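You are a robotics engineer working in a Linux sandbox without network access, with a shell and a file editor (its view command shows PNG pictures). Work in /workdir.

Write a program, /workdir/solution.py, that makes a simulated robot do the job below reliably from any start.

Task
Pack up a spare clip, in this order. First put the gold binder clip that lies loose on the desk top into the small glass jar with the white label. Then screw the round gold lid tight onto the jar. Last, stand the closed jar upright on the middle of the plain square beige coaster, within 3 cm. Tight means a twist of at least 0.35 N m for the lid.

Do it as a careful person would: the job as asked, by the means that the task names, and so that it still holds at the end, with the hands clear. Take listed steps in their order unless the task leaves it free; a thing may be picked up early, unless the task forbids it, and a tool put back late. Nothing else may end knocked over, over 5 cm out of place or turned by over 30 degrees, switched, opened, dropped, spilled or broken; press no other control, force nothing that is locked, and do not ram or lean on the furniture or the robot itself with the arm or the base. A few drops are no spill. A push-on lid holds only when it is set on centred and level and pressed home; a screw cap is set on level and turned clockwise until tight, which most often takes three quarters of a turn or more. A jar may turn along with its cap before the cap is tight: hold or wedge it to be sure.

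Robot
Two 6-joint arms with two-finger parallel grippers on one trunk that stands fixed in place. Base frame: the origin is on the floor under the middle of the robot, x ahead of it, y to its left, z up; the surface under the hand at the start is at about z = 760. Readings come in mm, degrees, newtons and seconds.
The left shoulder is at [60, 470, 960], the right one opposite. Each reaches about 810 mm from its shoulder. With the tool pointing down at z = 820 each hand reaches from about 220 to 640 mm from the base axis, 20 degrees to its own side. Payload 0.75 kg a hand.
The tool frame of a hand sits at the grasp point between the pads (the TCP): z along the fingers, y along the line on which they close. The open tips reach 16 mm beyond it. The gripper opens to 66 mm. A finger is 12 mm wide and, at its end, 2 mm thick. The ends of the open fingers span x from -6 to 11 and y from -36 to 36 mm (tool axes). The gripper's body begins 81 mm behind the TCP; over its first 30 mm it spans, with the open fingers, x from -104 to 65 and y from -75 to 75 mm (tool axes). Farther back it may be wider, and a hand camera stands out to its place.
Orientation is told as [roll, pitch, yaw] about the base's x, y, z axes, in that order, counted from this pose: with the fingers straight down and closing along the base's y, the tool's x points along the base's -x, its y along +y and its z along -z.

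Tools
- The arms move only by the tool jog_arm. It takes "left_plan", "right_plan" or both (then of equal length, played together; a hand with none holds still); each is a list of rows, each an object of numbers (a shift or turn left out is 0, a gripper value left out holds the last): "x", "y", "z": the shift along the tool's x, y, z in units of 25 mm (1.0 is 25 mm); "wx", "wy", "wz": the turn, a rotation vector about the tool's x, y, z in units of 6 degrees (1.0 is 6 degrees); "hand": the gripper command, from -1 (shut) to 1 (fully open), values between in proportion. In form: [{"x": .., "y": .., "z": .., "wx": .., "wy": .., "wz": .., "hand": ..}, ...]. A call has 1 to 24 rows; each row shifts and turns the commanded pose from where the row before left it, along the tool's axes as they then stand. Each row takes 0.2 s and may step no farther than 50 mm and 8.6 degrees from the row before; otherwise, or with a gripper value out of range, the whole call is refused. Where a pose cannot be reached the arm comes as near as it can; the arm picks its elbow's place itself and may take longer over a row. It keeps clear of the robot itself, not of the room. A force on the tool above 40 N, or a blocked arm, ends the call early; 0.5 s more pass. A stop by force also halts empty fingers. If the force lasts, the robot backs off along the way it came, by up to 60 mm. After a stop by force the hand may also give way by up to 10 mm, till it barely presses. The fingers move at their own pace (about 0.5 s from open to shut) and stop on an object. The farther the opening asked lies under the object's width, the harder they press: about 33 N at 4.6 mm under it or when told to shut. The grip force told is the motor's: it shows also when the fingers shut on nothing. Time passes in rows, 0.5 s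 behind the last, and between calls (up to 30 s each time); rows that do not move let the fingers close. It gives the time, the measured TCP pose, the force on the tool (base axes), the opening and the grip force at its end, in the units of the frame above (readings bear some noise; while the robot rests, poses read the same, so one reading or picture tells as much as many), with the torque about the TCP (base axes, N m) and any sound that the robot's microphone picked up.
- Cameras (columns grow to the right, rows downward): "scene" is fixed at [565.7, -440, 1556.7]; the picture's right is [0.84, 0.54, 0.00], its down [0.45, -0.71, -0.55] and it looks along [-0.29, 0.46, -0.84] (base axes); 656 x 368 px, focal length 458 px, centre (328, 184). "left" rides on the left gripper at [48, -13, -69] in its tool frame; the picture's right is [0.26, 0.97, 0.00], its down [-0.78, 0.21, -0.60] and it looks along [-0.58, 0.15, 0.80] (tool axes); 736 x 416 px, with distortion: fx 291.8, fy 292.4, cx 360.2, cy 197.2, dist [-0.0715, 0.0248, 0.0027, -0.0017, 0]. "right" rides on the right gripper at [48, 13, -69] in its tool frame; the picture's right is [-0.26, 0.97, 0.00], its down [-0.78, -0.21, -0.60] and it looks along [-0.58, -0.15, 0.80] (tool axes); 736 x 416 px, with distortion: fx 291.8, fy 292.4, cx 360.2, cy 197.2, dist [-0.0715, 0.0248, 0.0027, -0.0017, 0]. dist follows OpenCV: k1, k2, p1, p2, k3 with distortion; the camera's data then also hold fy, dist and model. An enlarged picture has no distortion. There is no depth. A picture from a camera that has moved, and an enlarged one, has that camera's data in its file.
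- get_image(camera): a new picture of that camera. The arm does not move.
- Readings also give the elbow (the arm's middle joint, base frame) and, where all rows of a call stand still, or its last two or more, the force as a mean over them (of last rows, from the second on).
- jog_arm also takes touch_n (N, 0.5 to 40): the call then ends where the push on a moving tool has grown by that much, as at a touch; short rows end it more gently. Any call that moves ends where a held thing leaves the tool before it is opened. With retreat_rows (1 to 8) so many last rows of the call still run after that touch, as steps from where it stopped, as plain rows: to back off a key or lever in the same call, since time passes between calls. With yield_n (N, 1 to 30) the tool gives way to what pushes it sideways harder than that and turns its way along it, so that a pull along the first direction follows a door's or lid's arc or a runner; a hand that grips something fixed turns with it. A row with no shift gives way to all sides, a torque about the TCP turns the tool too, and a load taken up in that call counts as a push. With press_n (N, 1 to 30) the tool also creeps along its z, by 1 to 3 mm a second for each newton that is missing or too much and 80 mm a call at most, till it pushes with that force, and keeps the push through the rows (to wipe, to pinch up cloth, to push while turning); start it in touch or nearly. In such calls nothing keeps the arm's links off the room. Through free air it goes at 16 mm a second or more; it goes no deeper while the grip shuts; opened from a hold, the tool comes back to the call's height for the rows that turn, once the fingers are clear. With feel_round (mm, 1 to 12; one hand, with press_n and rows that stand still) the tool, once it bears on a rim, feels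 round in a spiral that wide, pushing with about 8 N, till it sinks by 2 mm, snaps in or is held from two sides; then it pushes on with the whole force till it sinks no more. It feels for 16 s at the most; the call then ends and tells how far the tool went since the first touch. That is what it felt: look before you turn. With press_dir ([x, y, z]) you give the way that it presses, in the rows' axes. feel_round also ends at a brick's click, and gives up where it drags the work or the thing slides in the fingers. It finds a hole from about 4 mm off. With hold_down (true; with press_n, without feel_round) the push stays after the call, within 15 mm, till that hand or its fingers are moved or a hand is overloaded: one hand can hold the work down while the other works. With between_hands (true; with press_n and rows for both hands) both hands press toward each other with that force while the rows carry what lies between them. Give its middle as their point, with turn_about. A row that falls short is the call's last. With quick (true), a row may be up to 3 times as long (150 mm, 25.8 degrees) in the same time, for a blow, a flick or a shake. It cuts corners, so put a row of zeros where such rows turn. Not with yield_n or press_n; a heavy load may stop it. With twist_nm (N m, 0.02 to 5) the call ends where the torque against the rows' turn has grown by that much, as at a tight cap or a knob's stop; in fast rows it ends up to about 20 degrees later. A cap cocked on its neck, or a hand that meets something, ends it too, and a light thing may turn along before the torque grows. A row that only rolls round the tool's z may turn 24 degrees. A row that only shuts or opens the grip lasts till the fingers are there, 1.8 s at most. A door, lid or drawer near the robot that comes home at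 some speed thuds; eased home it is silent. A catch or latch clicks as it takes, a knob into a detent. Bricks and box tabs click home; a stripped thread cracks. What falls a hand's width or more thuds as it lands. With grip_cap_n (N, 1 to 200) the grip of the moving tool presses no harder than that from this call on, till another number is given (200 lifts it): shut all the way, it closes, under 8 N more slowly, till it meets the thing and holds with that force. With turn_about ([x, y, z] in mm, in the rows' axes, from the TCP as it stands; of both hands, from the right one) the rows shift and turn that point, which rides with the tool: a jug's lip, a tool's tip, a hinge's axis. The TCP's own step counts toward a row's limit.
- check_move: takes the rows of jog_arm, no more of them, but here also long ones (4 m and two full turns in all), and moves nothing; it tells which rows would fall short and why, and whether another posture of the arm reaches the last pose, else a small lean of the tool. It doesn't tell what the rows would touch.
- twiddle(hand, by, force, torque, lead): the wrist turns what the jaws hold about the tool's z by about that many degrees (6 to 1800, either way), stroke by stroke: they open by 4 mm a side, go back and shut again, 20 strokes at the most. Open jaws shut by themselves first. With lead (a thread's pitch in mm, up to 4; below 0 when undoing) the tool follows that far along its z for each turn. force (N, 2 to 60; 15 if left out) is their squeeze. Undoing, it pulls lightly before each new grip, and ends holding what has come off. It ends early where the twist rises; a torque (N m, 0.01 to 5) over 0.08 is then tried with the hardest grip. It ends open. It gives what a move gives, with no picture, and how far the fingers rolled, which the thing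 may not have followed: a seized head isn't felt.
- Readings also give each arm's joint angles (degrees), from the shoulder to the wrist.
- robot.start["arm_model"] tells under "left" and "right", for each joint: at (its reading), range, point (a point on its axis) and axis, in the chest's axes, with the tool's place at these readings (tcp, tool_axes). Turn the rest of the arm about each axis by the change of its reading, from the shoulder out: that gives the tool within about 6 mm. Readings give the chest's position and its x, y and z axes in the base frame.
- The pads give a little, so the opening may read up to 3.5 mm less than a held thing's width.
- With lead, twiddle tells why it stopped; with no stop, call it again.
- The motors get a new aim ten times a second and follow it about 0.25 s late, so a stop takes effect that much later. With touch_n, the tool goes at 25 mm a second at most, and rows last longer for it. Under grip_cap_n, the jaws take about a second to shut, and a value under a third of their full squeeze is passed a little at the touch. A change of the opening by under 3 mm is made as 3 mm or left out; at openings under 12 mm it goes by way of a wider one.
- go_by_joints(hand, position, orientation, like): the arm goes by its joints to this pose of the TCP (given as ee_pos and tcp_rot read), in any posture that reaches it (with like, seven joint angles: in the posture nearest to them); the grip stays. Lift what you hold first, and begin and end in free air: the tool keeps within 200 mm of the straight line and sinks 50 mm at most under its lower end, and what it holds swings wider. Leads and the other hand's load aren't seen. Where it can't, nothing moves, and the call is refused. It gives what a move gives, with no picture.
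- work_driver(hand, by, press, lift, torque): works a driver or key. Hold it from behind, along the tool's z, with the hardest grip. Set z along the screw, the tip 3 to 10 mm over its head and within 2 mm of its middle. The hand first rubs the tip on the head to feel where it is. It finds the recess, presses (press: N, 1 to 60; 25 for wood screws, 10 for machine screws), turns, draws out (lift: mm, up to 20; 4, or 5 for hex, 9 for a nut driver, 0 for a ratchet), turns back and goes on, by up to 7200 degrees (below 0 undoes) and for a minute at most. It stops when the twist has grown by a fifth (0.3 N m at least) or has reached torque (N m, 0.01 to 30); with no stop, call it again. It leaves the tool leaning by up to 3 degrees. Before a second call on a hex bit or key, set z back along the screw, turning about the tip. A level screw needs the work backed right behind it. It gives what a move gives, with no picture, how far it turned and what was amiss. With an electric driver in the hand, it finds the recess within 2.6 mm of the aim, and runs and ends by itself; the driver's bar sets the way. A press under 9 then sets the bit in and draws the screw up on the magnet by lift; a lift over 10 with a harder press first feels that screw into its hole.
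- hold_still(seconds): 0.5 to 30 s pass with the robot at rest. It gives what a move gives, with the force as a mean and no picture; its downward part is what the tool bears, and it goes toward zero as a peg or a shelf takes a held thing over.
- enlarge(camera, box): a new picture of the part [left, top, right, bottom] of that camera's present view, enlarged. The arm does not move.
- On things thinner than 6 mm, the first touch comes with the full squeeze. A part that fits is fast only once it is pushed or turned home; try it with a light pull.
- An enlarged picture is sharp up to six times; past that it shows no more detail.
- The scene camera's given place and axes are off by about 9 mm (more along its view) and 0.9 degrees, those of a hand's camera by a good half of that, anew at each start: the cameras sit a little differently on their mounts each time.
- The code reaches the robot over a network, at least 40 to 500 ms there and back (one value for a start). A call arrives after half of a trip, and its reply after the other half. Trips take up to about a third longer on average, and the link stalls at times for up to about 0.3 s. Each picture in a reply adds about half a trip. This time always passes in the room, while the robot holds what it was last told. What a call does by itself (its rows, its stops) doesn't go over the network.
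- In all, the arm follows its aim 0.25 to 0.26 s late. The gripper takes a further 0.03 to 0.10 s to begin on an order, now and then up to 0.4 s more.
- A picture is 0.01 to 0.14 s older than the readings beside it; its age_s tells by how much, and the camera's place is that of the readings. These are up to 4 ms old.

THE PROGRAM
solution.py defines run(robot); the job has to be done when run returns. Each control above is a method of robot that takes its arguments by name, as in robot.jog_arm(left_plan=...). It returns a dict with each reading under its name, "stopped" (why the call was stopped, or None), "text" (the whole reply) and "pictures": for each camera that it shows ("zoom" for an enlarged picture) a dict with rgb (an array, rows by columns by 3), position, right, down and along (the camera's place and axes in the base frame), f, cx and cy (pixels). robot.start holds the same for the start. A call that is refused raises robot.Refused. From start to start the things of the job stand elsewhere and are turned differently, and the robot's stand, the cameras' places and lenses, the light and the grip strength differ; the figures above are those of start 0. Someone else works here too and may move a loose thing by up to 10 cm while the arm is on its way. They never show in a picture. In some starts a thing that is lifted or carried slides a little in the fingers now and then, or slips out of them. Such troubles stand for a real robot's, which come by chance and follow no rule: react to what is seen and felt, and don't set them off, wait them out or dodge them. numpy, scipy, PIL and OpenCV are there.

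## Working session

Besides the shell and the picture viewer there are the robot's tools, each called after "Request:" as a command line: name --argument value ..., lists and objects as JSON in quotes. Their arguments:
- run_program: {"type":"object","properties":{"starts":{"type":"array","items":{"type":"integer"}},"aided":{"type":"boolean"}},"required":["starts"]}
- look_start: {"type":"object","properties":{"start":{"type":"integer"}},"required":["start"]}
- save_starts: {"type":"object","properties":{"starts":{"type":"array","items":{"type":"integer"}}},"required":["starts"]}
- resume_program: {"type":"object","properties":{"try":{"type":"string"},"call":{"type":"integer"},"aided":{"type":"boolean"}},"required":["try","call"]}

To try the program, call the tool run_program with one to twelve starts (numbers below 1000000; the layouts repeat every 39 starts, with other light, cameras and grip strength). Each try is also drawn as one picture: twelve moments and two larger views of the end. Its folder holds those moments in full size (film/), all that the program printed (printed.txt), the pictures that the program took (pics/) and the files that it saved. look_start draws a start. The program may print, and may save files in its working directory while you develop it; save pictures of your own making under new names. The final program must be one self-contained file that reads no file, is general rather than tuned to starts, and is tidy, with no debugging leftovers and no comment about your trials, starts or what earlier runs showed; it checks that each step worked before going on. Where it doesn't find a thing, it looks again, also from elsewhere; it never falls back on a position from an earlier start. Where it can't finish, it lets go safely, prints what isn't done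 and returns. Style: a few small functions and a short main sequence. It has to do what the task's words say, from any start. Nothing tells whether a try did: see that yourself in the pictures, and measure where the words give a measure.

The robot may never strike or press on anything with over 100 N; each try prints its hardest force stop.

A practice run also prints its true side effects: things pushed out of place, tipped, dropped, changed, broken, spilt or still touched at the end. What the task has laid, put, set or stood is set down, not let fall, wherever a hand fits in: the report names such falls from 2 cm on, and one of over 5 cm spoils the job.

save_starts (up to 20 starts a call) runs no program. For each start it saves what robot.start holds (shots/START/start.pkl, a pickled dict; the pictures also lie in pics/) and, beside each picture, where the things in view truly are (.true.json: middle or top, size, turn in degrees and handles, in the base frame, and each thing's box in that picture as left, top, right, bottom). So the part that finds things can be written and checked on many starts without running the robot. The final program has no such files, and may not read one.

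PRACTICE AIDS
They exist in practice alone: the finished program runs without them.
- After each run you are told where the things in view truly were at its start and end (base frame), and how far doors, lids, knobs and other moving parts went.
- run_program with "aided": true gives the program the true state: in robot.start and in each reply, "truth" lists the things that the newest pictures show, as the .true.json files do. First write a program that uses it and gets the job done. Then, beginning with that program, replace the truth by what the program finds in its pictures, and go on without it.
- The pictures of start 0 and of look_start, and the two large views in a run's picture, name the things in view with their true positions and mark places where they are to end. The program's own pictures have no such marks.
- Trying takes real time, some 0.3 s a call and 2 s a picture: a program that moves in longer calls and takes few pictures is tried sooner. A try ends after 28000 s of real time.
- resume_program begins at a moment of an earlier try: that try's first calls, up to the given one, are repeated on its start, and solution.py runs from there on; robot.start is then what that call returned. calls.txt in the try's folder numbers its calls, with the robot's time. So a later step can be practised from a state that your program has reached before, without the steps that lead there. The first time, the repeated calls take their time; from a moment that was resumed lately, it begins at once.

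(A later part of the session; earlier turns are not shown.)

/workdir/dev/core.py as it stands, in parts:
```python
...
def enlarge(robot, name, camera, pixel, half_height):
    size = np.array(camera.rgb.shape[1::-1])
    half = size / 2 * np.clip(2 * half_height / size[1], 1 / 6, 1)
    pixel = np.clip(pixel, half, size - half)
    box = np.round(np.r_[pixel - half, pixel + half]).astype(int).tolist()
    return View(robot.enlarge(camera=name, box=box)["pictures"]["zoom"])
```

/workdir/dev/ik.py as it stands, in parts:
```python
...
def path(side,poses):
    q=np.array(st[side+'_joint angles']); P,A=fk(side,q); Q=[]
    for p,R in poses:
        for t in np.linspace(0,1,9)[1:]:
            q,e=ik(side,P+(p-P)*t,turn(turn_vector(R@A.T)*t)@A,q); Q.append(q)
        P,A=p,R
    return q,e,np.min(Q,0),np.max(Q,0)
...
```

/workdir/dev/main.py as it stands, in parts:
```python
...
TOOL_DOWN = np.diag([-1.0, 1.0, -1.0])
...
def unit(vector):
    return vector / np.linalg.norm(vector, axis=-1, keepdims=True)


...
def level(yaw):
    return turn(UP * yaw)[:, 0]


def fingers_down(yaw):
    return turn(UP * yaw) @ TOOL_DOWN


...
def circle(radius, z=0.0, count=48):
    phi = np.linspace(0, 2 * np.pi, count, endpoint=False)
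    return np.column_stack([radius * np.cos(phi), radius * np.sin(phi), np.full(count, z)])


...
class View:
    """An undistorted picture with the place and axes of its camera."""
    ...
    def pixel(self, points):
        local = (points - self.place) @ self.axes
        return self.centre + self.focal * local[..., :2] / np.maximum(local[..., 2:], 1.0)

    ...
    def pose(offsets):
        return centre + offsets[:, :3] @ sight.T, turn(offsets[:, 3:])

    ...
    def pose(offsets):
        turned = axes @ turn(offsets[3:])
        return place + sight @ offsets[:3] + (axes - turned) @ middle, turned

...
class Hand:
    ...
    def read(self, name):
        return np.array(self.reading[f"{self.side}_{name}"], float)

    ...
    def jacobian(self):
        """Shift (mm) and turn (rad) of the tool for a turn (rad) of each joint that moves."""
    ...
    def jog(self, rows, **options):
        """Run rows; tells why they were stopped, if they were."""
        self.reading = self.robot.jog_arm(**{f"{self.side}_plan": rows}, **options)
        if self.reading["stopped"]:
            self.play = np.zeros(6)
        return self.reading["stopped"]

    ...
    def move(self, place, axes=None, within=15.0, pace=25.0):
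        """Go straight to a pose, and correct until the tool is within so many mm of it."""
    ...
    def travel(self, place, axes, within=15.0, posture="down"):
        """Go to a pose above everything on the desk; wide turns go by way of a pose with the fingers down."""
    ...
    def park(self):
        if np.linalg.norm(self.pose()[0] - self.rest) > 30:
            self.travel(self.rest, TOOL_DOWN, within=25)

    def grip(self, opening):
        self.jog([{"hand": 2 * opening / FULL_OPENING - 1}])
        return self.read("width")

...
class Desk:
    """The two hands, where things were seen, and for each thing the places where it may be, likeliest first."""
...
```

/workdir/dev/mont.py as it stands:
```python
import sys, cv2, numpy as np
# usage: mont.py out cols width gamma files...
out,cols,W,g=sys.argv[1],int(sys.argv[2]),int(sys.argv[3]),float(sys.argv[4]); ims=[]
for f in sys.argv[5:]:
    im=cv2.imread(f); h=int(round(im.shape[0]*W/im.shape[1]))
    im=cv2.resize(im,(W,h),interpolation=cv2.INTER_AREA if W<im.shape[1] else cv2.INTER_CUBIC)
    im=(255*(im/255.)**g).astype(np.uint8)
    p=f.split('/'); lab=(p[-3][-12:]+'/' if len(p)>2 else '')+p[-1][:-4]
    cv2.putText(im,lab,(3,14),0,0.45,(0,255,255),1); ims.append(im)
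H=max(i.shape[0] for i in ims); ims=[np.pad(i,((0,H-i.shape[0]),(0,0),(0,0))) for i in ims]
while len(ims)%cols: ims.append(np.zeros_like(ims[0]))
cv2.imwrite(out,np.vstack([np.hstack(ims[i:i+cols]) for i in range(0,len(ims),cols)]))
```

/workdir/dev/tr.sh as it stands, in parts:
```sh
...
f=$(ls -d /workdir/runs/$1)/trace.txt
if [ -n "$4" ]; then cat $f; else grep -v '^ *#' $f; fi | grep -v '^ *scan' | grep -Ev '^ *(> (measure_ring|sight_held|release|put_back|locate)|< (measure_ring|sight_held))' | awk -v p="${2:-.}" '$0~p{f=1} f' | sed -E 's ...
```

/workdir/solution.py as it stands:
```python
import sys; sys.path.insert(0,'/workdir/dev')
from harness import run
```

```bash
cd /workdir && f=$(ls runs/015*/trace.txt); c(){ sed -n "$1p" $f | sed -E 's/([^ ]) +/\1 /g; s/\[ /[/g' | cut -c1-${2:-200}; }; c 445,447; echo; c 596,605; echo; c 748,790 330; echo; c 960,1030 330; python3 dev/mont.py view/a.png 3 520 0.8 runs/015*/v/{215,216,220,221}.png $(ls runs/015*/v/*.png | awk -F/ '{n=$4+0} n>290 && n<300' | tail -2)
```

```text
   < sight_held ([5.3 -1.8 13.3] R[0.1 0.1 -38.3])
   fit_ring v221 -> ([392.1 30.3 819.6] n[0. 0.] 0.04)
   !!! TROUBLE bring_to_mouth the jar is not where it was

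   TRUE lid [393, 35, 863] -90 1
   #296 397.60 l 2 [392.3 29.9 873. ] [0. -1.9 -38.5] [15.1 -21.2 -1.8] [0.31, 0.1, 0.0] w 46.0 25.6
   TRUE lid [394, 38, 860] -90 1
   #297 398.60 l 2 [392.9 30.4 879.1] [0. -2.3 -38. ] [11.4 -14.7 -4. ] [-0.36, -0.11, -0.01] w 46.0 25.7
   TRUE lid [395, 38, 866] -90 1
   > sight_held L .. [2.1 -0.1 19.3] R[0.2 -0.5 -38.3] (2 2 1 0 0 0)
    fit_solid v298 -> ([387.4 33.4 863.3] R[-0. 0.1 0.3] 0.82)
   < sight_held ([5.8 -1.4 15.6] R[0.2 -0.5 -38.3])
   fit_ring v299 -> ([398.9 27.6 784.9] n[0. 0.] 0.07)
   !!! TROUBLE bring_to_mouth the jar is not where it was

   fit_ring v373 -> ([389.5 34.1 835.3] n[0. 0.] 0.35)
   #374 502.40 l 3 [389.7 33.2 872.6] [0.3 -3.3 -38.8] [14.6 -20.2 -0.3] [0.31, 0.15, 0.0] w 45.3 26.1
   TRUE lid [391, 41, 861] -89 1
   #375 503.40 l 2 [389.6 32.9 873.4] [0.2 -3.6 -39.4] [3.8 -6.5 -6. ] [-0.17, -0.31, -0.01] w 45.3 26.2
   TRUE lid [391, 41, 862] -90 1
   #376 504.40 l 2 [392.3 30.8 881.4] [0. -4.8 -39.1] [9.4 -11.7 -4.2] [0.23, 0.27, 0.07] w 45.3 26.2
   TRUE lid [394, 39, 870] -90 1
   #377 505.40 l 2 [392.1 35. 874.2] [0.3 -3.6 -39.2] [-9. 11.7 -0.4] [-0.27, -0.22, -0.02] w 45.3 25.7
   TRUE lid [394, 43, 863] -90 1
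   #378 506.30 l 2 [394.4 30.6 880. ] [0.1 -4.7 -39.2] [9.5 -11.2 -4.5] [0.23, 0.23, 0.01] w 45.3 25.7
   TRUE lid [396, 38, 868] -90 1
   #379 507.30 l 2 [393. 30.9 878.5] [0.2 -4.5 -39.2] [15.8 -19.6 -0.9] [0.21, 0.27, 0.0] w 45.3 26.0
   TRUE lid [395, 39, 867] -90 1
   > sight_held L .. [2.4 -0. 17.3] R[0. 0.2 -39.2] (2 2 1 0 0 0)
    fit_solid v380 -> ([390.6 32.8 861.5] R[-0.3 -0.3 0. ] 0.82)
   < sight_held ([2.9 -0.1 16.9] R[0. 0.2 -39.2])
   fit_ring v381 -> ([389.3 34.3 836.1] n[0. 0.] 0.28)
   #382 509.30 l 3 [392.6 31.2 871.8] [0.2 -4.2 -39.2] [6. -6.9 8.8] [-0.29, 0.49, -0.06] w 45.5 26.4
   TRUE lid [394, 39, 860] -90 1
  < bring_to_mouth ([389.3 34.3 836.1] [2.9 -0.1 16.9])
  #383 526.10 l 8 {press_n:5 feel_round:6 press_dir:(0.00 -0.00 1.00)} [403.9 33.4 866.9] [0. -4.5 -41.4] [-4. 4. 11.] [0.45, 0.34, -0.04] w 45.5 25.4 the left tool went since the first touch: [11.1, 2.0, -4.8]
  TRUE binder clip [394, 39, 779] 94 90
  TRUE clip jar [394, 40, 804] -59 0
  TRUE lid [406, 41, 856] -92 1
  #384 527.30 l 3 [397.7 34.6 867.5] [0.4 -4.2 -40.8] [15.8 -18.8 -0.5] [0.26, 0.07, 0.01] w 45.5 25.7
  TRUE lid [400, 42, 856] -91 1
  #385 528.50 l 3 [391.9 31.7 871.6] [0.1 -4.3 -41.5] [7.2 -8.7 -3.9] [-0.26, -0.21, -0.01] w 45.5 25.8
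  TRUE lid [394, 40, 860] -92 1
  #386 529.40 l 2 [390.7 29.7 875.2] [0. -4.4 -41.6] [5.4 -6.1 -5.4] [0.2, 0.24, -0.03] w 45.5 26.1
  TRUE lid [393, 38, 864] -92 1
  #387 530.60 l 2 [390.6 29.9 874.3] [-0.1 -4.7 -41.6] [10.4 -14.8 -3.1] [-0.03, -0.06, -0.01] w 45.5 26.0
  TRUE lid [393, 38, 863] -92 1
  #388 531.60 l 2 [392.6 30.8 874.3] [-0.1 -4.5 -41.4] [-11.5 14.9 0.4] [0.01, -0.09, -0.01] w 45.5 26.0
  TRUE lid [395, 38, 863] -92 1
  #389 549.40 l 8 {press_n:5 feel_round:6 press_dir:(0.01 0.01 1.00)} [404.6 26.9 866.3] [-2.2 -4.8 -42.4] [-11.9 13.6 9.3] [0.11, 0.08, 0.03] w 45.5 26.3 the left tool went since the first touch: [8.0, -2.4, -3.6]
  TRUE binder clip [393, 40, 779] 94 90
  TRUE lid [406, 34, 855] -93 2
  #390 550.80 l 4 [393.1 34.6 866.2] [-2. -3.5 -42.1] [14.9 -18.2 -2.3] [-0.05, 0.1, -0.01] w 45.5 26.0
  TRUE lid [394, 42, 855] -93 2
  #391 552.00 l 3 [392.1 32.3 874.8] [-2. -4.4 -42.2] [8.1 -8.8 -4.8] [-0.11, -0.14, 0.03] w 45.5 25.9
  TRUE clip jar [394, 41, 804] -59 0
  TRUE lid [393, 40, 863] -93 2
  #392 553.00 l 2 [393. 29.7 879.7] [-2.1 -5. -42.4] [-2.1 2.5 -7.4] [-0.23, -0.25, 0.01] w 45.5 26.1

   #477 683.70 l 3 [394.6 33.6 877.5] [0. -3.7 -38.2] [1.9 -3.1 5. ] [0.31, 0.14, -0.01] w 46.0 25.8
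   TRUE lid [395, 42, 863] -91 0
   #478 684.60 l 2 [393.8 35. 878.4] [0.1 -3.6 -38.7] [14.4 -21. -2.4] [0.09, 0.06, 0.02] w 46.0 25.8
   TRUE binder clip [394, 42, 779] 94 90
   TRUE lid [394, 43, 864] -91 1
   #479 685.60 l 2 [394.8 33.1 883.4] [0. -4. -38.4] [-2.9 3.3 -8. ] [-0.22, -0.29, -0.09] w 46.0 25.6
   TRUE lid [396, 42, 869] -91 0
   #480 686.60 l 2 [395. 34.1 881.1] [0. -4. -38.4] [12.7 -18.2 -0.2] [0.24, 0.26, 0.1] w 46.0 26.1
   TRUE lid [396, 42, 867] -91 0
   > sight_held L .. [3.4 -0.1 20.2] R[0.1 0.1 -38.4] (2 2 1 0 0 0)
    fit_solid v481 -> ([392.2 36.3 860.8] R[-0.2 -0.1 0. ] 0.80)
   < sight_held ([3.6 -0.2 19.9] R[0.1 0.1 -38.4])
   fit_ring v482 -> ([391.5 36.5 837.5] n[0. 0.] 0.24)
   #483 688.50 l 2 [395.1 34.7 870.7] [0.1 -3.4 -38.4] [0.3 0.7 4.6] [0.11, 0.12, 0.02] w 46.0 25.9
   TRUE lid [396, 43, 856] -91 1
   #484 689.50 l 2 [395.2 34.9 870.8] [0.2 -3.4 -38.4] [9.6 -13.3 -4.5] [-0.3, -0.19, -0.01] w 46.0 25.7
   #485 690.50 l 2 [394.7 35.2 873.1] [0.4 -3.6 -38.4] [2.4 -2.4 -6. ] [-0.35, -0.12, -0.02] w 46.0 25.7
   TRUE lid [396, 44, 859] -91 1
  < bring_to_mouth ([391.5 36.5 837.5] [3.6 -0.2 19.9])
  #486 709.10 l 8 {press_n:5 feel_round:6 press_dir:(-0.00 -0.01 1.00)} [394.3 34.6 863.9] [-1.4 -5.5 -34.9] [-8.6 16.5 9.8] [-1.27, 0.21, -0.17] w 46.0 26.3 the left tool went since the first touch: [-3.7, 3.9, -5.4]
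  TRUE binder clip [392, 42, 779] 94 90
  TRUE clip jar [394, 43, 804] -59 0
  TRUE lid [395, 43, 850] -88 10
 < seat_lid [391.5 35.8 843.9]
 > screw_lid L [391.5 35.8 843.9] 6.89
  #487 710.10 l 1 {hand:1.00} [394.3 34.2 863.6] [-1.7 -5.5 -35. ] [-0.5 4.8 12.2] [-0.6, 0.55, -0.15] w 66.0 0.0
  TRUE binder clip [393, 42, 779] 94 90
  TRUE clip jar [394, 42, 804] -59 0
  TRUE lid [394, 42, 847] -87 0
  #488 711.50 l 4 [391.5 33.4 873. ] [-0.8 -4. -35.1] [-7.4 12.3 -3.5] [-0.22, -0.27, -0.07] w 66.0 0.0
  TRUE clip jar [394, 43, 804] -59 0
  TRUE lid [394, 43, 847] -87 0
  > sight_lid L [391.5 35.8 843.9] R[0. 0. 6.9] (45)
   #489 713.90 l 9 [392.4 34.7 883.7] [-2.4 -2.5 6.4] [-2. 3.4 -5.8] [-0.17, -0.3, -0.04] w 66.0 0.1
   #490 714.90 l 2 [391.9 35.5 884.2] [-2.1 -2.3 7.3] [-0.8 0.8 -7. ] [-0.37, -0.12, 0.02] w 66.0 0.1
   #491 715.80 l 2 [393.5 36.8 886.5] [-2.2 -2.4 7. ] [11.1 -15.9 -3.3] [-0.28, -0.24, 0.02] w 66.0 0.1
   fit_solid v492 -> ([389.5 34.9 842.1] R[0. 0. 0.] 0.95)
  < sight_lid [389.5 34.9 842.1]
  > take L [389.5 34.9 844.1] R[0. 0. 6.9] (43.80 48.80)
   #493 717.50 l 3 [391.8 34.3 874.3] [-2.6 -2.6 7. ] [2.5 -2.3 5.8] [0.28, 0.25, 0.01] w 66.0 0.1
   #494 718.90 l 4 [390.5 35.6 856.9] [-2.1 -2.3 6.9] [1.2 -3.9 5.9] [0.27, 0.23, -0.02] w 66.0 0.0
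   #495 719.90 l 2 [390. 35.5 856. ] [-2.4 -2.4 7. ] [10.6 -14.2 -3.2] [0.21, 0.03, -0.03] w 66.0 0.0
   #496 720.90 l 2 [391.7 33.6 861.4] [-3. -2.7 7. ] [6.1 -8.6 -4.7] [0.17, 0.14, 0.02] w 66.0 0.1
   #497 722.40 l 1 {hand:-1.00} [392.6 34.1 862.2] [-3. -2.7 7.1] [-1.3 1. -1.2] [-0.32, -0.11, -0.03] w 46.0 26.1
   TRUE clip jar [394, 42, 804] -59 0
   TRUE lid [395, 42, 848] -87 0
  #498 723.80 l 18 {twist_nm:0.30} [393.7 34.1 864.2] [-2.9 -3.3 -5.6] [2.7 -1.5 0.6] [-0.15, 0.0, 0.03] w 46.0 26.1 stopped in row 5 (left hand): the torque grew by the amount asked; the commanded pose is now the measured one
  TRUE binder clip [394, 41, 779] 94 89
  TRUE clip jar [396, 41, 804] -59 1
  TRUE lid [396, 42, 850] -100 0
  #499 724.80 l 1 [393.1 34.5 864.3] [-2.7 -3.2 -6.7] [-7.9 9.3 -0.6] [-0.06, -0.11, 0.02] w 46.0 26.6
  TRUE binder clip [395, 41, 779] 94 89
  TRUE lid [395, 42, 850] -101 0
  #500 726.20 l 4 [393.2 34.4 864.3] [-2.7 -3.2 -6.7] [-0.7 1.8 1.7] [0.22, 0.27, -0.05] w 46.0 26.0
  twist L -> -0.05
  #501 727.00 l 1 [393.4 33.9 864.3] [-2.8 -3.3 -7.8] [6.5 -7.4 3.4] [0.07, 0.33, 0.08] w 46.0 25.2
  TRUE binder clip [394, 41, 779] 94 89
  TRUE lid [396, 42, 850] -102 0
  #502 728.40 l 4 [393.5 34. 864.2] [-2.8 -3.4 -7.9] [6. -6.3 3.1] [0.14, 0.25, 0.05] w 46.0 25.6
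  twist L -> 0.06
  #503 729.40 l 1 [394. 34.9 865.4] [-2.4 -3.4 -9.5] [-9.4 13.1 -1.7] [-0.11, -0.18, 0.0] w 46.0 26.0
  TRUE lid [396, 42, 851] -104 0
  #504 730.80 l 4 [393.9 34.7 865.4] [-2.5 -3.4 -9.5] [-3. 5.3 1.9] [0.16, -0.01, -0.01] w 46.0 25.9
  TRUE clip jar [396, 42, 804] -59 1
  twist L -> -0.02
  #505 731.50 l 1 [394.5 34. 865.1] [-2.6 -3.7 -10.4] [6.8 -8.8 3.8] [0.18, 0.38, 0.07] w 46.0 26.0
  TRUE lid [397, 42, 851] -105 1
  #506 732.90 l 4 [394.5 34. 865. ] [-2.6 -3.7 -10.5] [6.1 -8.3 3. ] [0.12, 0.34, 0.07] w 46.0 26.3
  TRUE lid [397, 42, 850] -105 1
  twist L -> 0.08
  #507 733.70 l 1 [394.6 34.1 865. ] [-2.6 -3.7 -11.9] [-0.5 1.1 0.9] [-0.2, -0.08, 0.05] w 46.0 26.0
```

View /workdir/view/a.png

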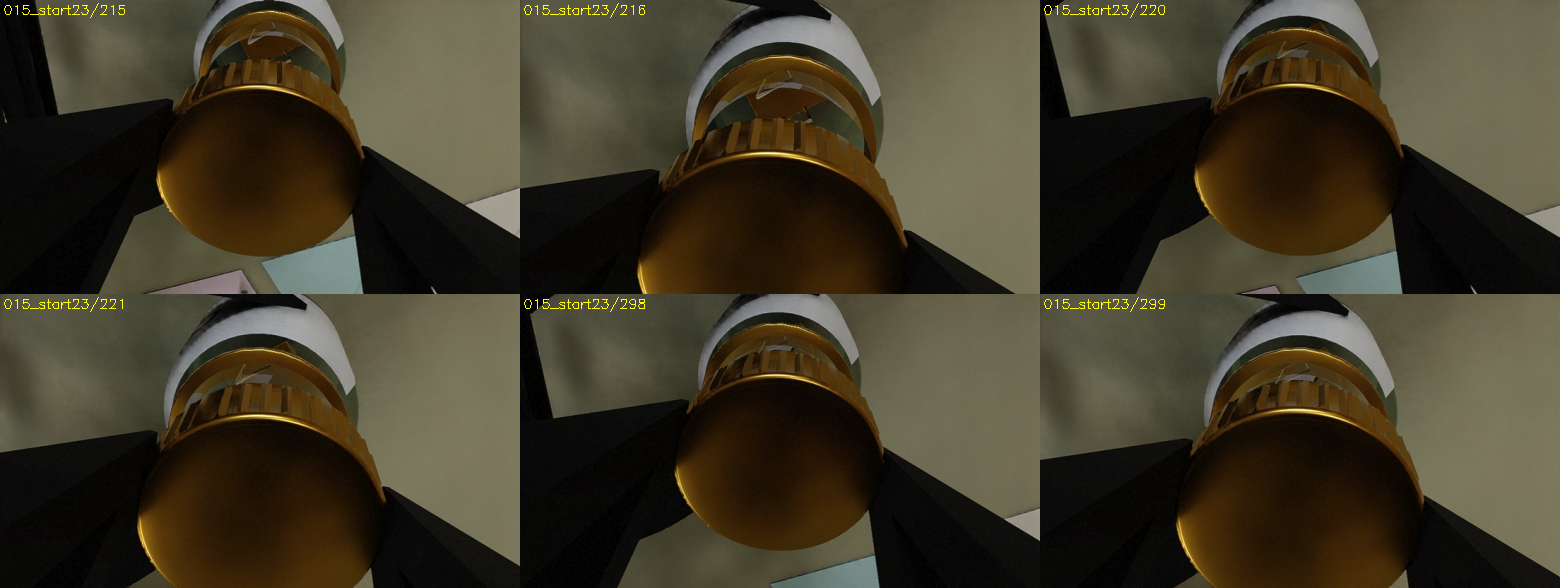

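```bash
cd /workdir && ls runs/015*/film; grep -n '' runs/015*/calls.txt | sed -n 484,488p; grep -l 'feel_round' runs/*/solution.py; python3 dev/mont.py view/a.png 4 400 0.8 runs/015*/film/*.png
```

```text
00_0s.png
01_46s.png
02_73s.png
03_112s.png
04_142s.png
05_200s.png
06_248s.png
07_346s.png
08_429s.png
09_586s.png
10_687s.png
11_782s.png
484:484 689.5 s jog_arm
485:485 690.5 s jog_arm
486:486 709.1 s jog_arm
487:487 710.1 s jog_arm
488:488 711.5 s jog_arm
runs/010_start23/solution.py
```

View /workdir/view/a.png

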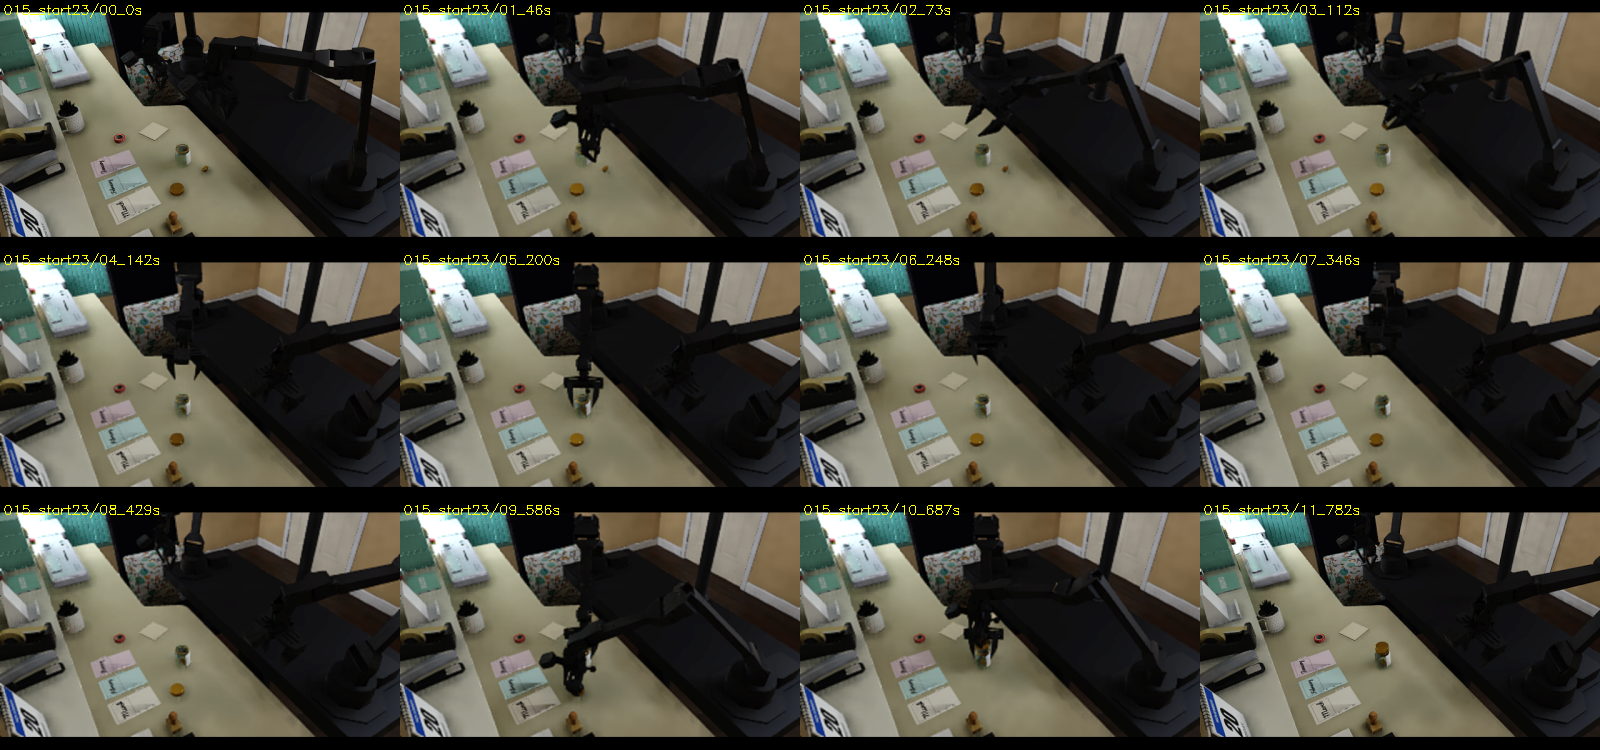

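```bash
cd /workdir && head -c 2500 runs/010_start23/printed.txt; echo; tail -5 runs/009*/printed.txt | cut -c1-300; cat > solution.py <<'E'
import cv2, numpy as np
def run(robot):
    r=robot.hold_still(seconds=0.5); print(r['text'])
    s=robot.get_image(camera='scene')['pictures']['scene']
    p=np.array([380,20,880.])-s['position']; u=s['cx']+s['f']*(p@s['right'])/(p@s['along']); v=s['cy']+s['f']*(p@s['down'])/(p@s['along'])
    z=robot.enlarge(camera='scene',box=[int(u-110),int(v-75),int(u+110),int(v+49)])['pictures']['zoom']; cv2.imwrite('a.png',z['rgb'][...,::-1])
    for c in('left','right'): cv2.imwrite(c+'.png',robot.get_image(camera=c)['pictures'][c]['rgb'][...,::-1])
E
```

```text
(no output)
```

Request:
resume_program --try "015_start23" --call 486

```text
start 23: the program ran to its end; ended at 699 s after 5 calls; force stops 0; side effects: bead jar is still touched; picture: runs/016_start23/film.png
truly, at the start (base frame, mm): binder clip middle [335.0, 112.0, 768.0], turned -149.0 degrees; bead jar top [390.0, 32.0, 764.0], turned -60.0 degrees; clip jar middle [390.0, 32.0, 804.0], turned -60.0 degrees; chipboard blank middle [408.0, -199.0, 762.0], turned 25.0 degrees; washi tape roll middle [550.0, -220.0, 767.0], turned -90.0 degrees; lid middle [470.0, 140.0, 767.0], turned -90.0 degrees; chipboard divider middle [615.0, -104.0, 761.0], turned -92.0 degrees; rubber stamp middle [540.0, 260.0, 792.0], turned -90.0 degrees; chipboard divider middle [615.0, 6.0, 761.0], turned -90.0 degrees; ink pad lid middle [540.0, 360.0, 776.0], turned -90.0 degrees; ink pad middle [540.0, 360.0, 768.0], turned -90.0 degrees; chipboard divider middle [615.0, 116.0, 761.0], turned -88.0 degrees; artificial succulent middle [695.0, -403.0, 827.0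], turned -90.0 degrees
truly, at the end (base frame, mm): binder clip middle [394.0, 40.0, 779.0], turned 96.0 degrees; bead jar top [395.0, 41.0, 764.0], turned -59.0 degrees; clip jar middle [396.0, 40.0, 804.0], turned -59.0 degrees; chipboard blank middle [408.0, -199.0, 762.0], turned 25.0 degrees; lid middle [464.0, 137.0, 767.0], turned -95.0 degrees; chipboard divider middle [615.0, 6.0, 761.0], turned -90.0 degrees; chipboard divider middle [615.0, 116.0, 761.0], turned -88.0 degrees; chipboard divider middle [615.0, -104.0, 761.0], turned -92.0 degrees; rubber stamp middle [540.0, 260.0, 792.0], turned -90.0 degrees; washi tape roll middle [550.0, -220.0, 767.0], turned -90.0 degrees; ink pad lid middle [540.0, 360.0, 776.0], turned -90.0 degrees; ink pad middle [540.0, 360.0, 768.0], turned -90.0 degrees; day planner pad middle [665.0, 300.0, 764.0], turned -90.0 degrees
truly, parts that move: stapler arm turns from 0 (shut) to 9 (open) degrees: -0 at the start, -0 to -0 on the way, -0 at the end
time: 698.0
left_ee_pos: [392.6, 31.4, 852.3]
left_tcp_rot: [-6.0, -11.3, -48.0]
left_contact_force: [-0.5, 1.2, 0.7]
left_mean force: [-0.11, 0.44, 0.7]
left_torque: [0.03, 0.17, -0.02]
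left_width: 0.0
left_finger_force: 20.5
left_joint angles: [50.9, 38.1, 0.0, 73.8, 6.5, 56.7, -0.8]
left_elbow: [205.9, 289.9, 1159.0]
right_ee_pos: [402.6, 24.2, 806.3]
right_tcp_rot: [-2.9, -71.3, 59.1]
right_contact_force: [1.8, 1.4, -0.1]
right_mean force: [1.35, 1.79, -0.31]
right_torque: [-0.06, 0.05, 0.04]
right_width: 55.2
right_finger_force: 26.3
right_joint angles: [54.9, 45.8, 0.0, 103.0, -1.7, -40.1, -0.1]
right_elbow: [207.9, -259.9, 1127.1]
chest position: [0.2, 0.0, 960.1]
chest axes: [[1.0, 0.0, 0.0], [0.0, 1.0, 0.0], [0.0, 0.0, 1.0]]
```

```bash
cd /workdir && python3 dev/mont.py view/a.png 2 760 0.45 runs/016*/{a,right,left}.png; ls runs/010*/ runs/009*/; grep -n 'feel\|dip\|DIP' -r runs/010*/solution.py runs/009*/solution.py dev/*.py | head -20
```

```text
runs/009_start23/:
calls.txt
film
film.png
pics
printed.txt
solution.py
trace.txt

runs/010_start23/:
calls.txt
film
film.png
pics
printed.txt
solution.py
trace.txt
runs/010_start23/solution.py:10:    robot.jog_arm(left_plan=[{}]*8,press_n=5,feel_round=6); T()
dev/lib.py:26:def side(az,dip):
dev/lib.py:27:    return Rot.from_euler('z',az,degrees=True).as_matrix()@Rot.from_euler('y',-(90-dip),degrees=True).as_matrix()@R0
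dev/main.py:794:        hand.jog([{}] * 8, press_n=5, feel_round=6, press_dir=(-UP @ hand.pose()[1]).tolist())
```

View /workdir/view/a.png

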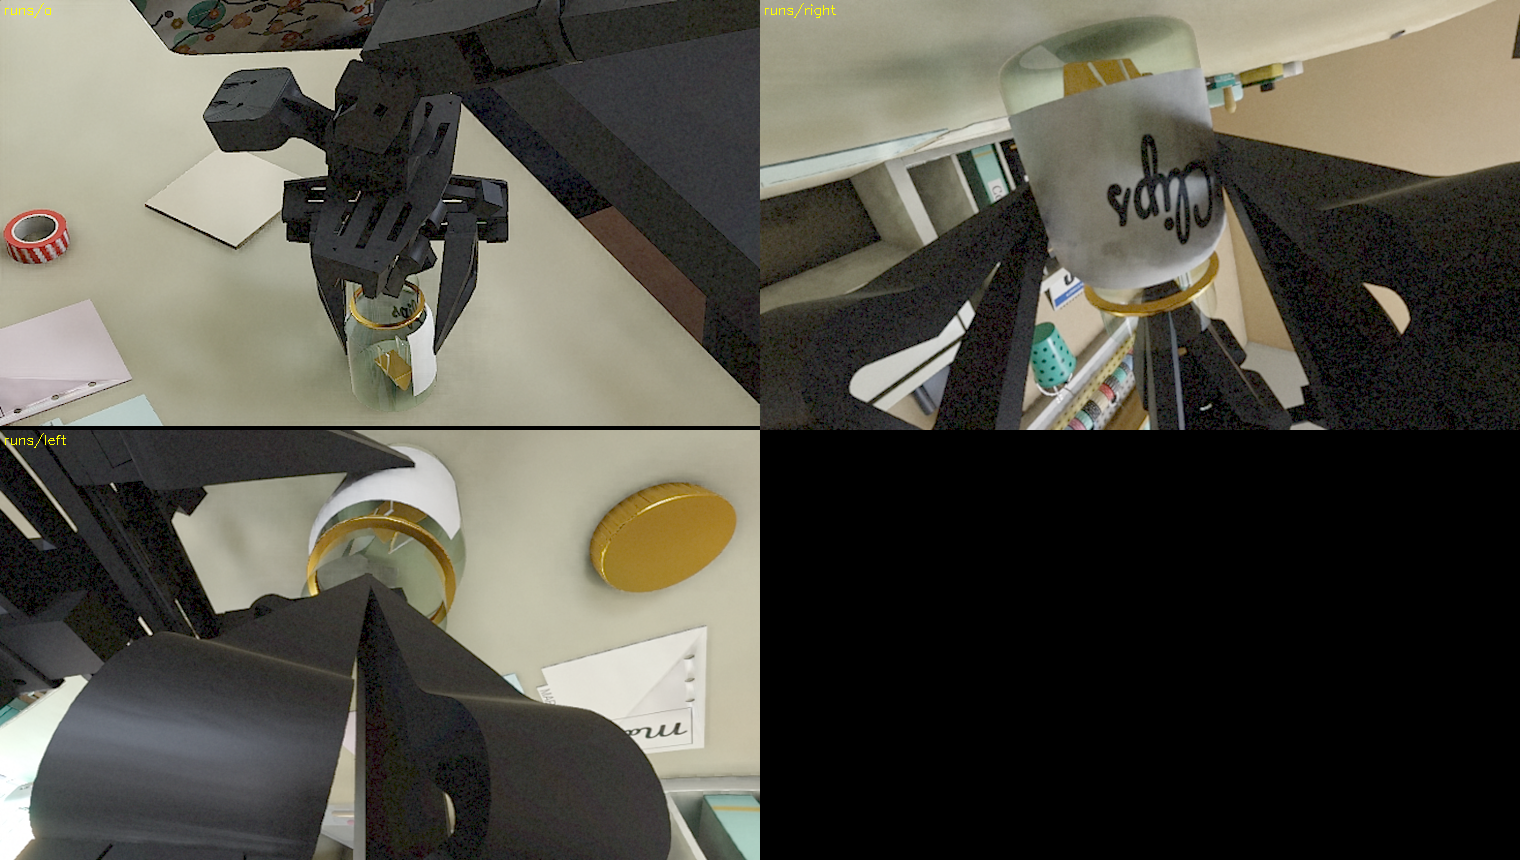

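```bash
cd /workdir && python3 - <<'E'
import cv2,numpy as np
ims=[]
for f in ['05_200s','10_687s','04_142s','01_46s']:
    im=cv2.imread(f'runs/015_start23/film/{f}.png'); h,w=im.shape[:2]
    c=im[int(h*.15):int(h*.75),int(w*.3):int(w*.65)]
    c=cv2.resize(c,None,fx=400/c.shape[1],fy=400/c.shape[1],interpolation=cv2.INTER_CUBIC)
    ims.append((255*(c/255.)**0.45).astype(np.uint8))
print(h,w)
cv2.imwrite('view/a.png',np.hstack(ims))
E
grep -n "right" runs/009*/trace.txt | tail -5 | cut -c1-250; head -c 1800 runs/010*/trace.txt; grep -n "side(" runs/009*/solution.py
```

```text
400 640
77:  #57 enlarge {'camera': 'right', 'box': [227, 126, 526, 295]}
83:  #61 enlarge {'camera': 'right', 'box': [196, 154, 560, 360]}
134:  #98 enlarge {'camera': 'right', 'box': [210, 195, 562, 394]}
139:  #101 enlarge {'camera': 'right', 'box': [210, 195, 562, 394]}
161:  #114 enlarge {'camera': 'right', 'box': [210, 195, 562, 394]}
  #1 enlarge {'camera': 'right', 'box': [210, 195, 562, 394]}
TRUE {'name': 'lid', 'centre': [395.0, 34.0, 856.0], 'size': [47.0, 47.0, 15.0], 'yaw': -19.0, 'tilt': 4, 'foot_top_z': [847.0, 865.0]} {'name': 'clip jar', 'centre': [392.0, 33.0, 804.0], 'size': [56.0, 56.0, 88.0], 'yaw': -60.0, 'tilt': 0, 'foot_top_z': [760.0, 848.0]}
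  #2 108.6 jog_ l 8 {'press_n': 5, 'feel_round': 6} [387.2, 30.4, 862.2] [-2.5, 6.5, 101.2] F [-2.2, 3.5, 0.4] T [-0.11, 0.01, 0.01] w 46.2 25.8 stopped in row 8 (left hand): it sank and bears again, or is held from two sides; the commanded pose is now the measured one the left tool went since the first touch: [-6.0, 2.6, -8.1] stopped in row 8 (left hand): it sank and bears again, or is held from two sides; the commanded pose is now the measured one
  #3 enlarge {'camera': 'right', 'box': [210, 195, 562, 394]}
TRUE {'name': 'lid', 'centre': [390.0, 35.0, 847.0], 'size': [47.0, 47.0, 15.0], 'yaw': -19.0, 'tilt': 1, 'foot_top_z': [839.0, 855.0]} {'name': 'clip jar', 'centre': [389.0, 35.0, 804.0], 'size': [56.0, 56.0, 88.0], 'yaw': -59.0, 'tilt': 1, 'foot_top_z': [760.0, 849.0]}
  #4 111.3 jog_ l 10 {'press_n': 5, 'twist_nm': 0.4} [388.7, 28.9, 860.7] [-7.3, 1.4, 42.2] F [-5.7, 10.3, 9.8] T [0.9, 0.94, 0.13] w 46.5 26.5 
  #5 enlarge {'camera': 'right', 'box': [210, 195, 562, 394]}
TRUE {'name': 'lid', 'centre': [390.0, 35.0, 847.0], 'size': [47.0, 47.0, 15.0], 'yaw': -78.0, 'tilt': 1, 'foot_top_z': [838.0, 855.0]} {'name': 'clip jar', 'centre': [390.0, 35.0, 804.0], 'size': [56.0, 56.0, 88.0], 'yaw': -59.0, 'tilt': 1, 'foot_top_z': [760.0, 849.0]}
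  #6 139.3 twid l 0 {'hand': 'left', 'by': 180, 'force': 25, 'torque': 0.6, 'lead': 3} [391.1, 25.8, 868.1] [-2.5, -6.2, -31.2] F [1.9, -1.2, -0.7] T [-0.31, -0.11, 0.0] w 66.0 0.0 the force on the 
```

View /workdir/view/a.png

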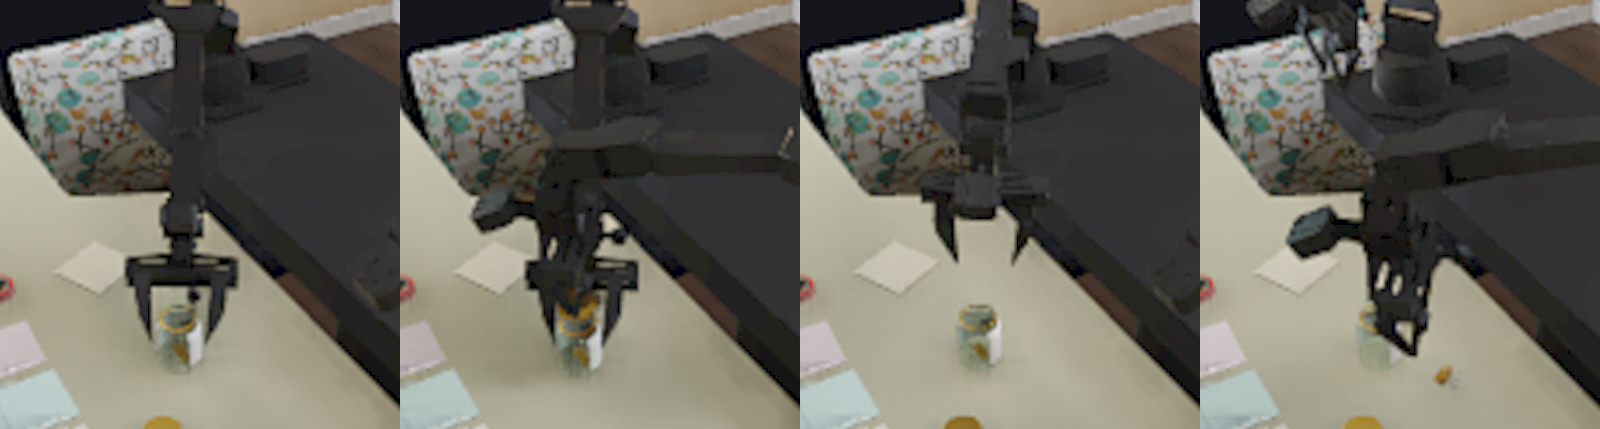

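```bash
cd /workdir && cat > solution.py <<'E'
import sys; sys.path.insert(0,'/workdir/dev')
from main import *
import pickle
def run(robot):
    d=Desk(robot); d.left.park(); h=d.right
    s=robot.start['pictures']['scene']; C=np.array(s['position'])
    P=np.array([450,-60,960.]); L=unit(P-C); n=0
    for name,col in (('y',1),('x',0),('z',2)):
        done=False
        for sign in (1,-1):
            for a in (45,75,15,105,-15,135):
                A=np.zeros((3,3)); w=level(a); w=unit(w-L*(w@L))
                if col==2: A[:,2]=L; A[:,0]=-w; A[:,1]=np.cross(A[:,2],A[:,0])
                elif col==1: A[:,2]=w; A[:,1]=L*sign; A[:,0]=np.cross(A[:,1],A[:,2])
                else: A[:,2]=w; A[:,0]=L*sign; A[:,1]=np.cross(A[:,2],A[:,0])
                try: r=robot.go_by_joints(hand='right',position=P.tolist(),orientation=Rotation.from_matrix(A@TOOL_DOWN).as_euler('xyz',degrees=True).tolist())
                except robot.Refused as e: continue
                h.reading=r; h.grip(46); tcp,tool=h.pose(); p=tcp-80*tool[:,2]-C
                u=s['cx']+s['f']*(p@s['right'])/(p@s['along']); v=s['cy']+s['f']*(p@s['down'])/(p@s['along'])
                v=np.clip(v,105,263)
                z=robot.enlarge(camera='scene',box=[int(u-186),int(v-105),int(u+186),int(v+105)])['pictures']['zoom']
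                pickle.dump((z,tcp,tool),open(f'sil{n}{name}.pkl','wb')); n+=1; print(name,sign,a); done=True; break
            if col==2: break
E
```

```text
(no output)
```

Request:
run_program --starts '[0]' --aided true

```text
start 0: the program ran to its end; ended at 25 s after 18 calls; force stops 0; side effects: none; picture: runs/017_start0/film.png
truly, at the start (base frame, mm): binder clip middle [350.0, 40.0, 768.0], turned 165.0 degrees; clip jar middle [447.0, -10.0, 804.0], turned -160.0 degrees; chipboard blank middle [439.0, -181.0, 762.0], turned -76.0 degrees; lid middle [470.0, 140.0, 767.0], turned -90.0 degrees; washi tape roll middle [550.0, -220.0, 767.0], turned -90.0 degrees; rubber stamp middle [540.0, 260.0, 792.0], turned -90.0 degrees; chipboard divider middle [615.0, -104.0, 761.0], turned -92.0 degrees; ink pad lid middle [540.0, 360.0, 776.0], turned -90.0 degrees; chipboard divider middle [615.0, 6.0, 761.0], turned -90.0 degrees; ink pad middle [540.0, 360.0, 768.0], turned -90.0 degrees; chipboard divider middle [615.0, 116.0, 761.0], turned -88.0 degrees
truly, at the end (base frame, mm): binder clip middle [350.0, 40.0, 768.0], turned 165.0 degrees; bead jar top [447.0, -10.0, 764.0], turned -160.0 degrees; clip jar middle [447.0, -10.0, 804.0], turned -160.0 degrees; chipboard blank middle [439.0, -181.0, 762.0], turned -76.0 degrees; chipboard divider middle [615.0, -104.0, 761.0], turned -92.0 degrees; chipboard divider middle [615.0, 6.0, 761.0], turned -90.0 degrees; lid middle [470.0, 140.0, 767.0], turned -90.0 degrees; washi tape roll middle [550.0, -220.0, 767.0], turned -90.0 degrees; chipboard divider middle [615.0, 116.0, 761.0], turned -88.0 degrees; ink pad lid middle [540.0, 360.0, 776.0], turned -90.0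 degrees; rubber stamp middle [540.0, 260.0, 792.0], turned -90.0 degrees; ink pad middle [540.0, 360.0, 768.0], turned -90.0 degrees; ink pad lid middle [540.0, 470.0, 776.0], turned -90.0 degrees; ink pad middle [540.0, 470.0, 768.0], turned -90.0 degrees; tape dispenser middle [840.0, 0.0, 1048.0], turned -10.0 degrees; hutch drawer middle [830.0, -187.0, 927.0], slid to 0.0 (shut 0.0, open 164.0)
truly, parts that move: hutch drawer slides from 0 (shut) to 164 (open) mm: 0 at the start, 0 to 0 on the way, 0 at the end
y 1 15
y -1 45
x 1 45
x -1 45
z 1 45
```

```bash
cd /workdir && cat > /tmp/s.py <<'E'
import sys; sys.path.insert(0,'/workdir/dev')
from main import *
import pickle
ims=[]
for f,(a,b) in (('sil0y',(2,0)),('sil1y',(2,0)),('sil2x',(2,1)),('sil3x',(2,1))):
    z,tcp,tool=pickle.load(open(f'runs/017_start0/{f}.pkl','rb')); v=View(z)
    k=2.5; A,B=np.meshgrid(np.arange(-220,50,1/k),np.arange(-125,110,1/k))
    px=v.pixel(tcp+A[...,None]*tool[:,a]+B[...,None]*tool[:,b]).astype(np.float32)
    im=cv2.remap(v.rgb[...,::-1].copy(),px[...,0],px[...,1],cv2.INTER_CUBIC); im=(255*(im/255.)**0.4).astype(np.uint8)
    for t in range(-220,50,20):
        x=int((t+220)*k); cv2.line(im,(x,0),(x,8),(0,0,255),1); cv2.putText(im,str(t),(x-12,20),0,0.35,(0,0,255))
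        for u in range(-120,110,20): cv2.circle(im,(x,int((u+125)*k)),1,(0,0,255) if u and t else (0,255,0),-1)
    for u in range(-120,110,20): cv2.putText(im,str(u),(0,int((u+125)*k)+4),0,0.35,(0,0,255))
    ims.append(im)
cv2.imwrite('view/a.png',np.vstack([np.hstack(ims[:2]),np.hstack(ims[2:])]))
E
python3 /tmp/s.py
```

```text
(no output)
```

View /workdir/view/a.png

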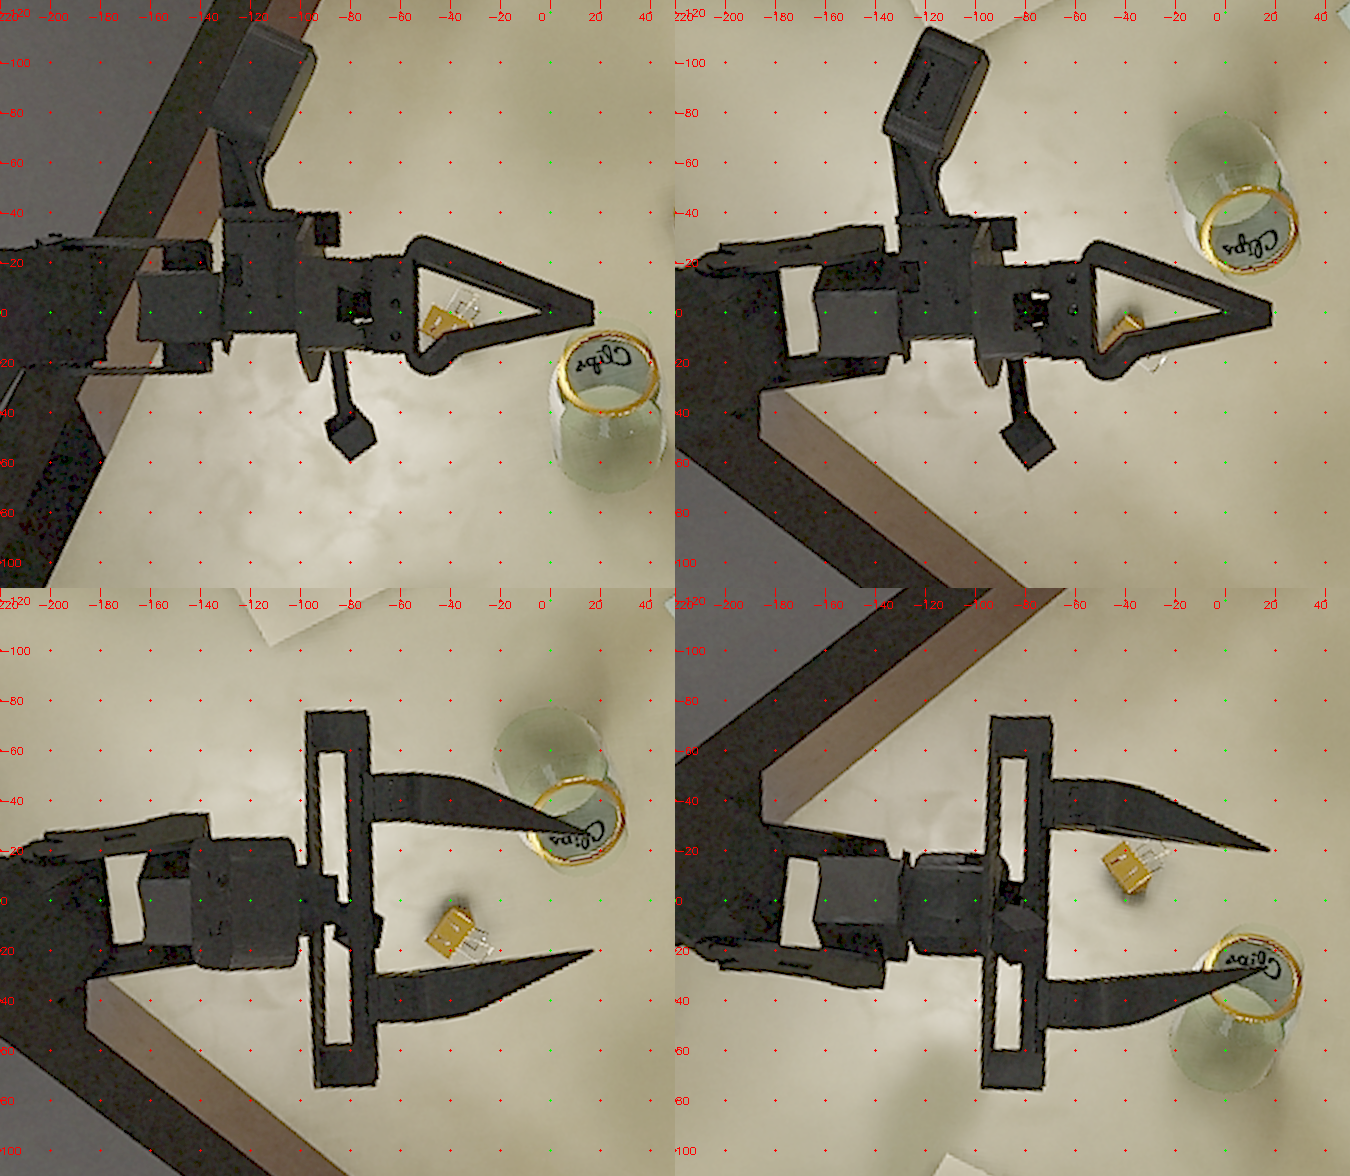

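```bash
cd /workdir
cat > solution.py <<'E'
import sys; sys.path.insert(0,'/workdir/dev')
from main import *
import pickle
def run(robot):
    d=Desk(robot); d.right.park(); h=d.left; log=[]
    def step(dq,n=1):
        dq=np.array(dq,float); x=h.jacobian()@np.radians(dq); tool=h.pose()[1]
        s=np.r_[x[:3]@tool/25,np.degrees(x[3:])@tool/6]/n
        h.jog([dict(zip(("x","y","z","wx","wy","wz"),s.tolist()))]*n+[{}])
        log.append((dq,np.delete(h.read('joint angles'),2),h.read('ee_pos'),h.read('tcp_rot')))
    E=np.eye(6); rng=np.random.default_rng(1)
    for P in ([390,30,880.],):
        h.travel(np.array(P)+[0,0,60],fingers_down(-53)); h.move(np.array(P)); step(E[0]*0)
        for j,s,n in((1,-.3,14),(1,.3,14),(2,.2,10),(2,-.2,10),(2,.2,10),(0,.15,6),(0,-.15,6),(4,.2,5),(4,-.2,5)):
            for i in range(n): step(E[j]*s)
        for j,s in((1,-3.5),(1,3.5),(1,-3.5),(1,-.2),(1,-.2),(1,3.5),(1,.2),(1,.2),(2,-2),(2,2),(2,-2),(2,2),(1,-5),(1,5),(1,-5),(1,5)): step(E[j]*s,1 if abs(s)<4 else 5)
        for i in range(30): step(rng.normal(size=6)*[.3,1.5,.8,.2,.4,.2],2)
    pickle.dump(log,open('log.pkl','wb'))
E
```

```text
(no output)
```

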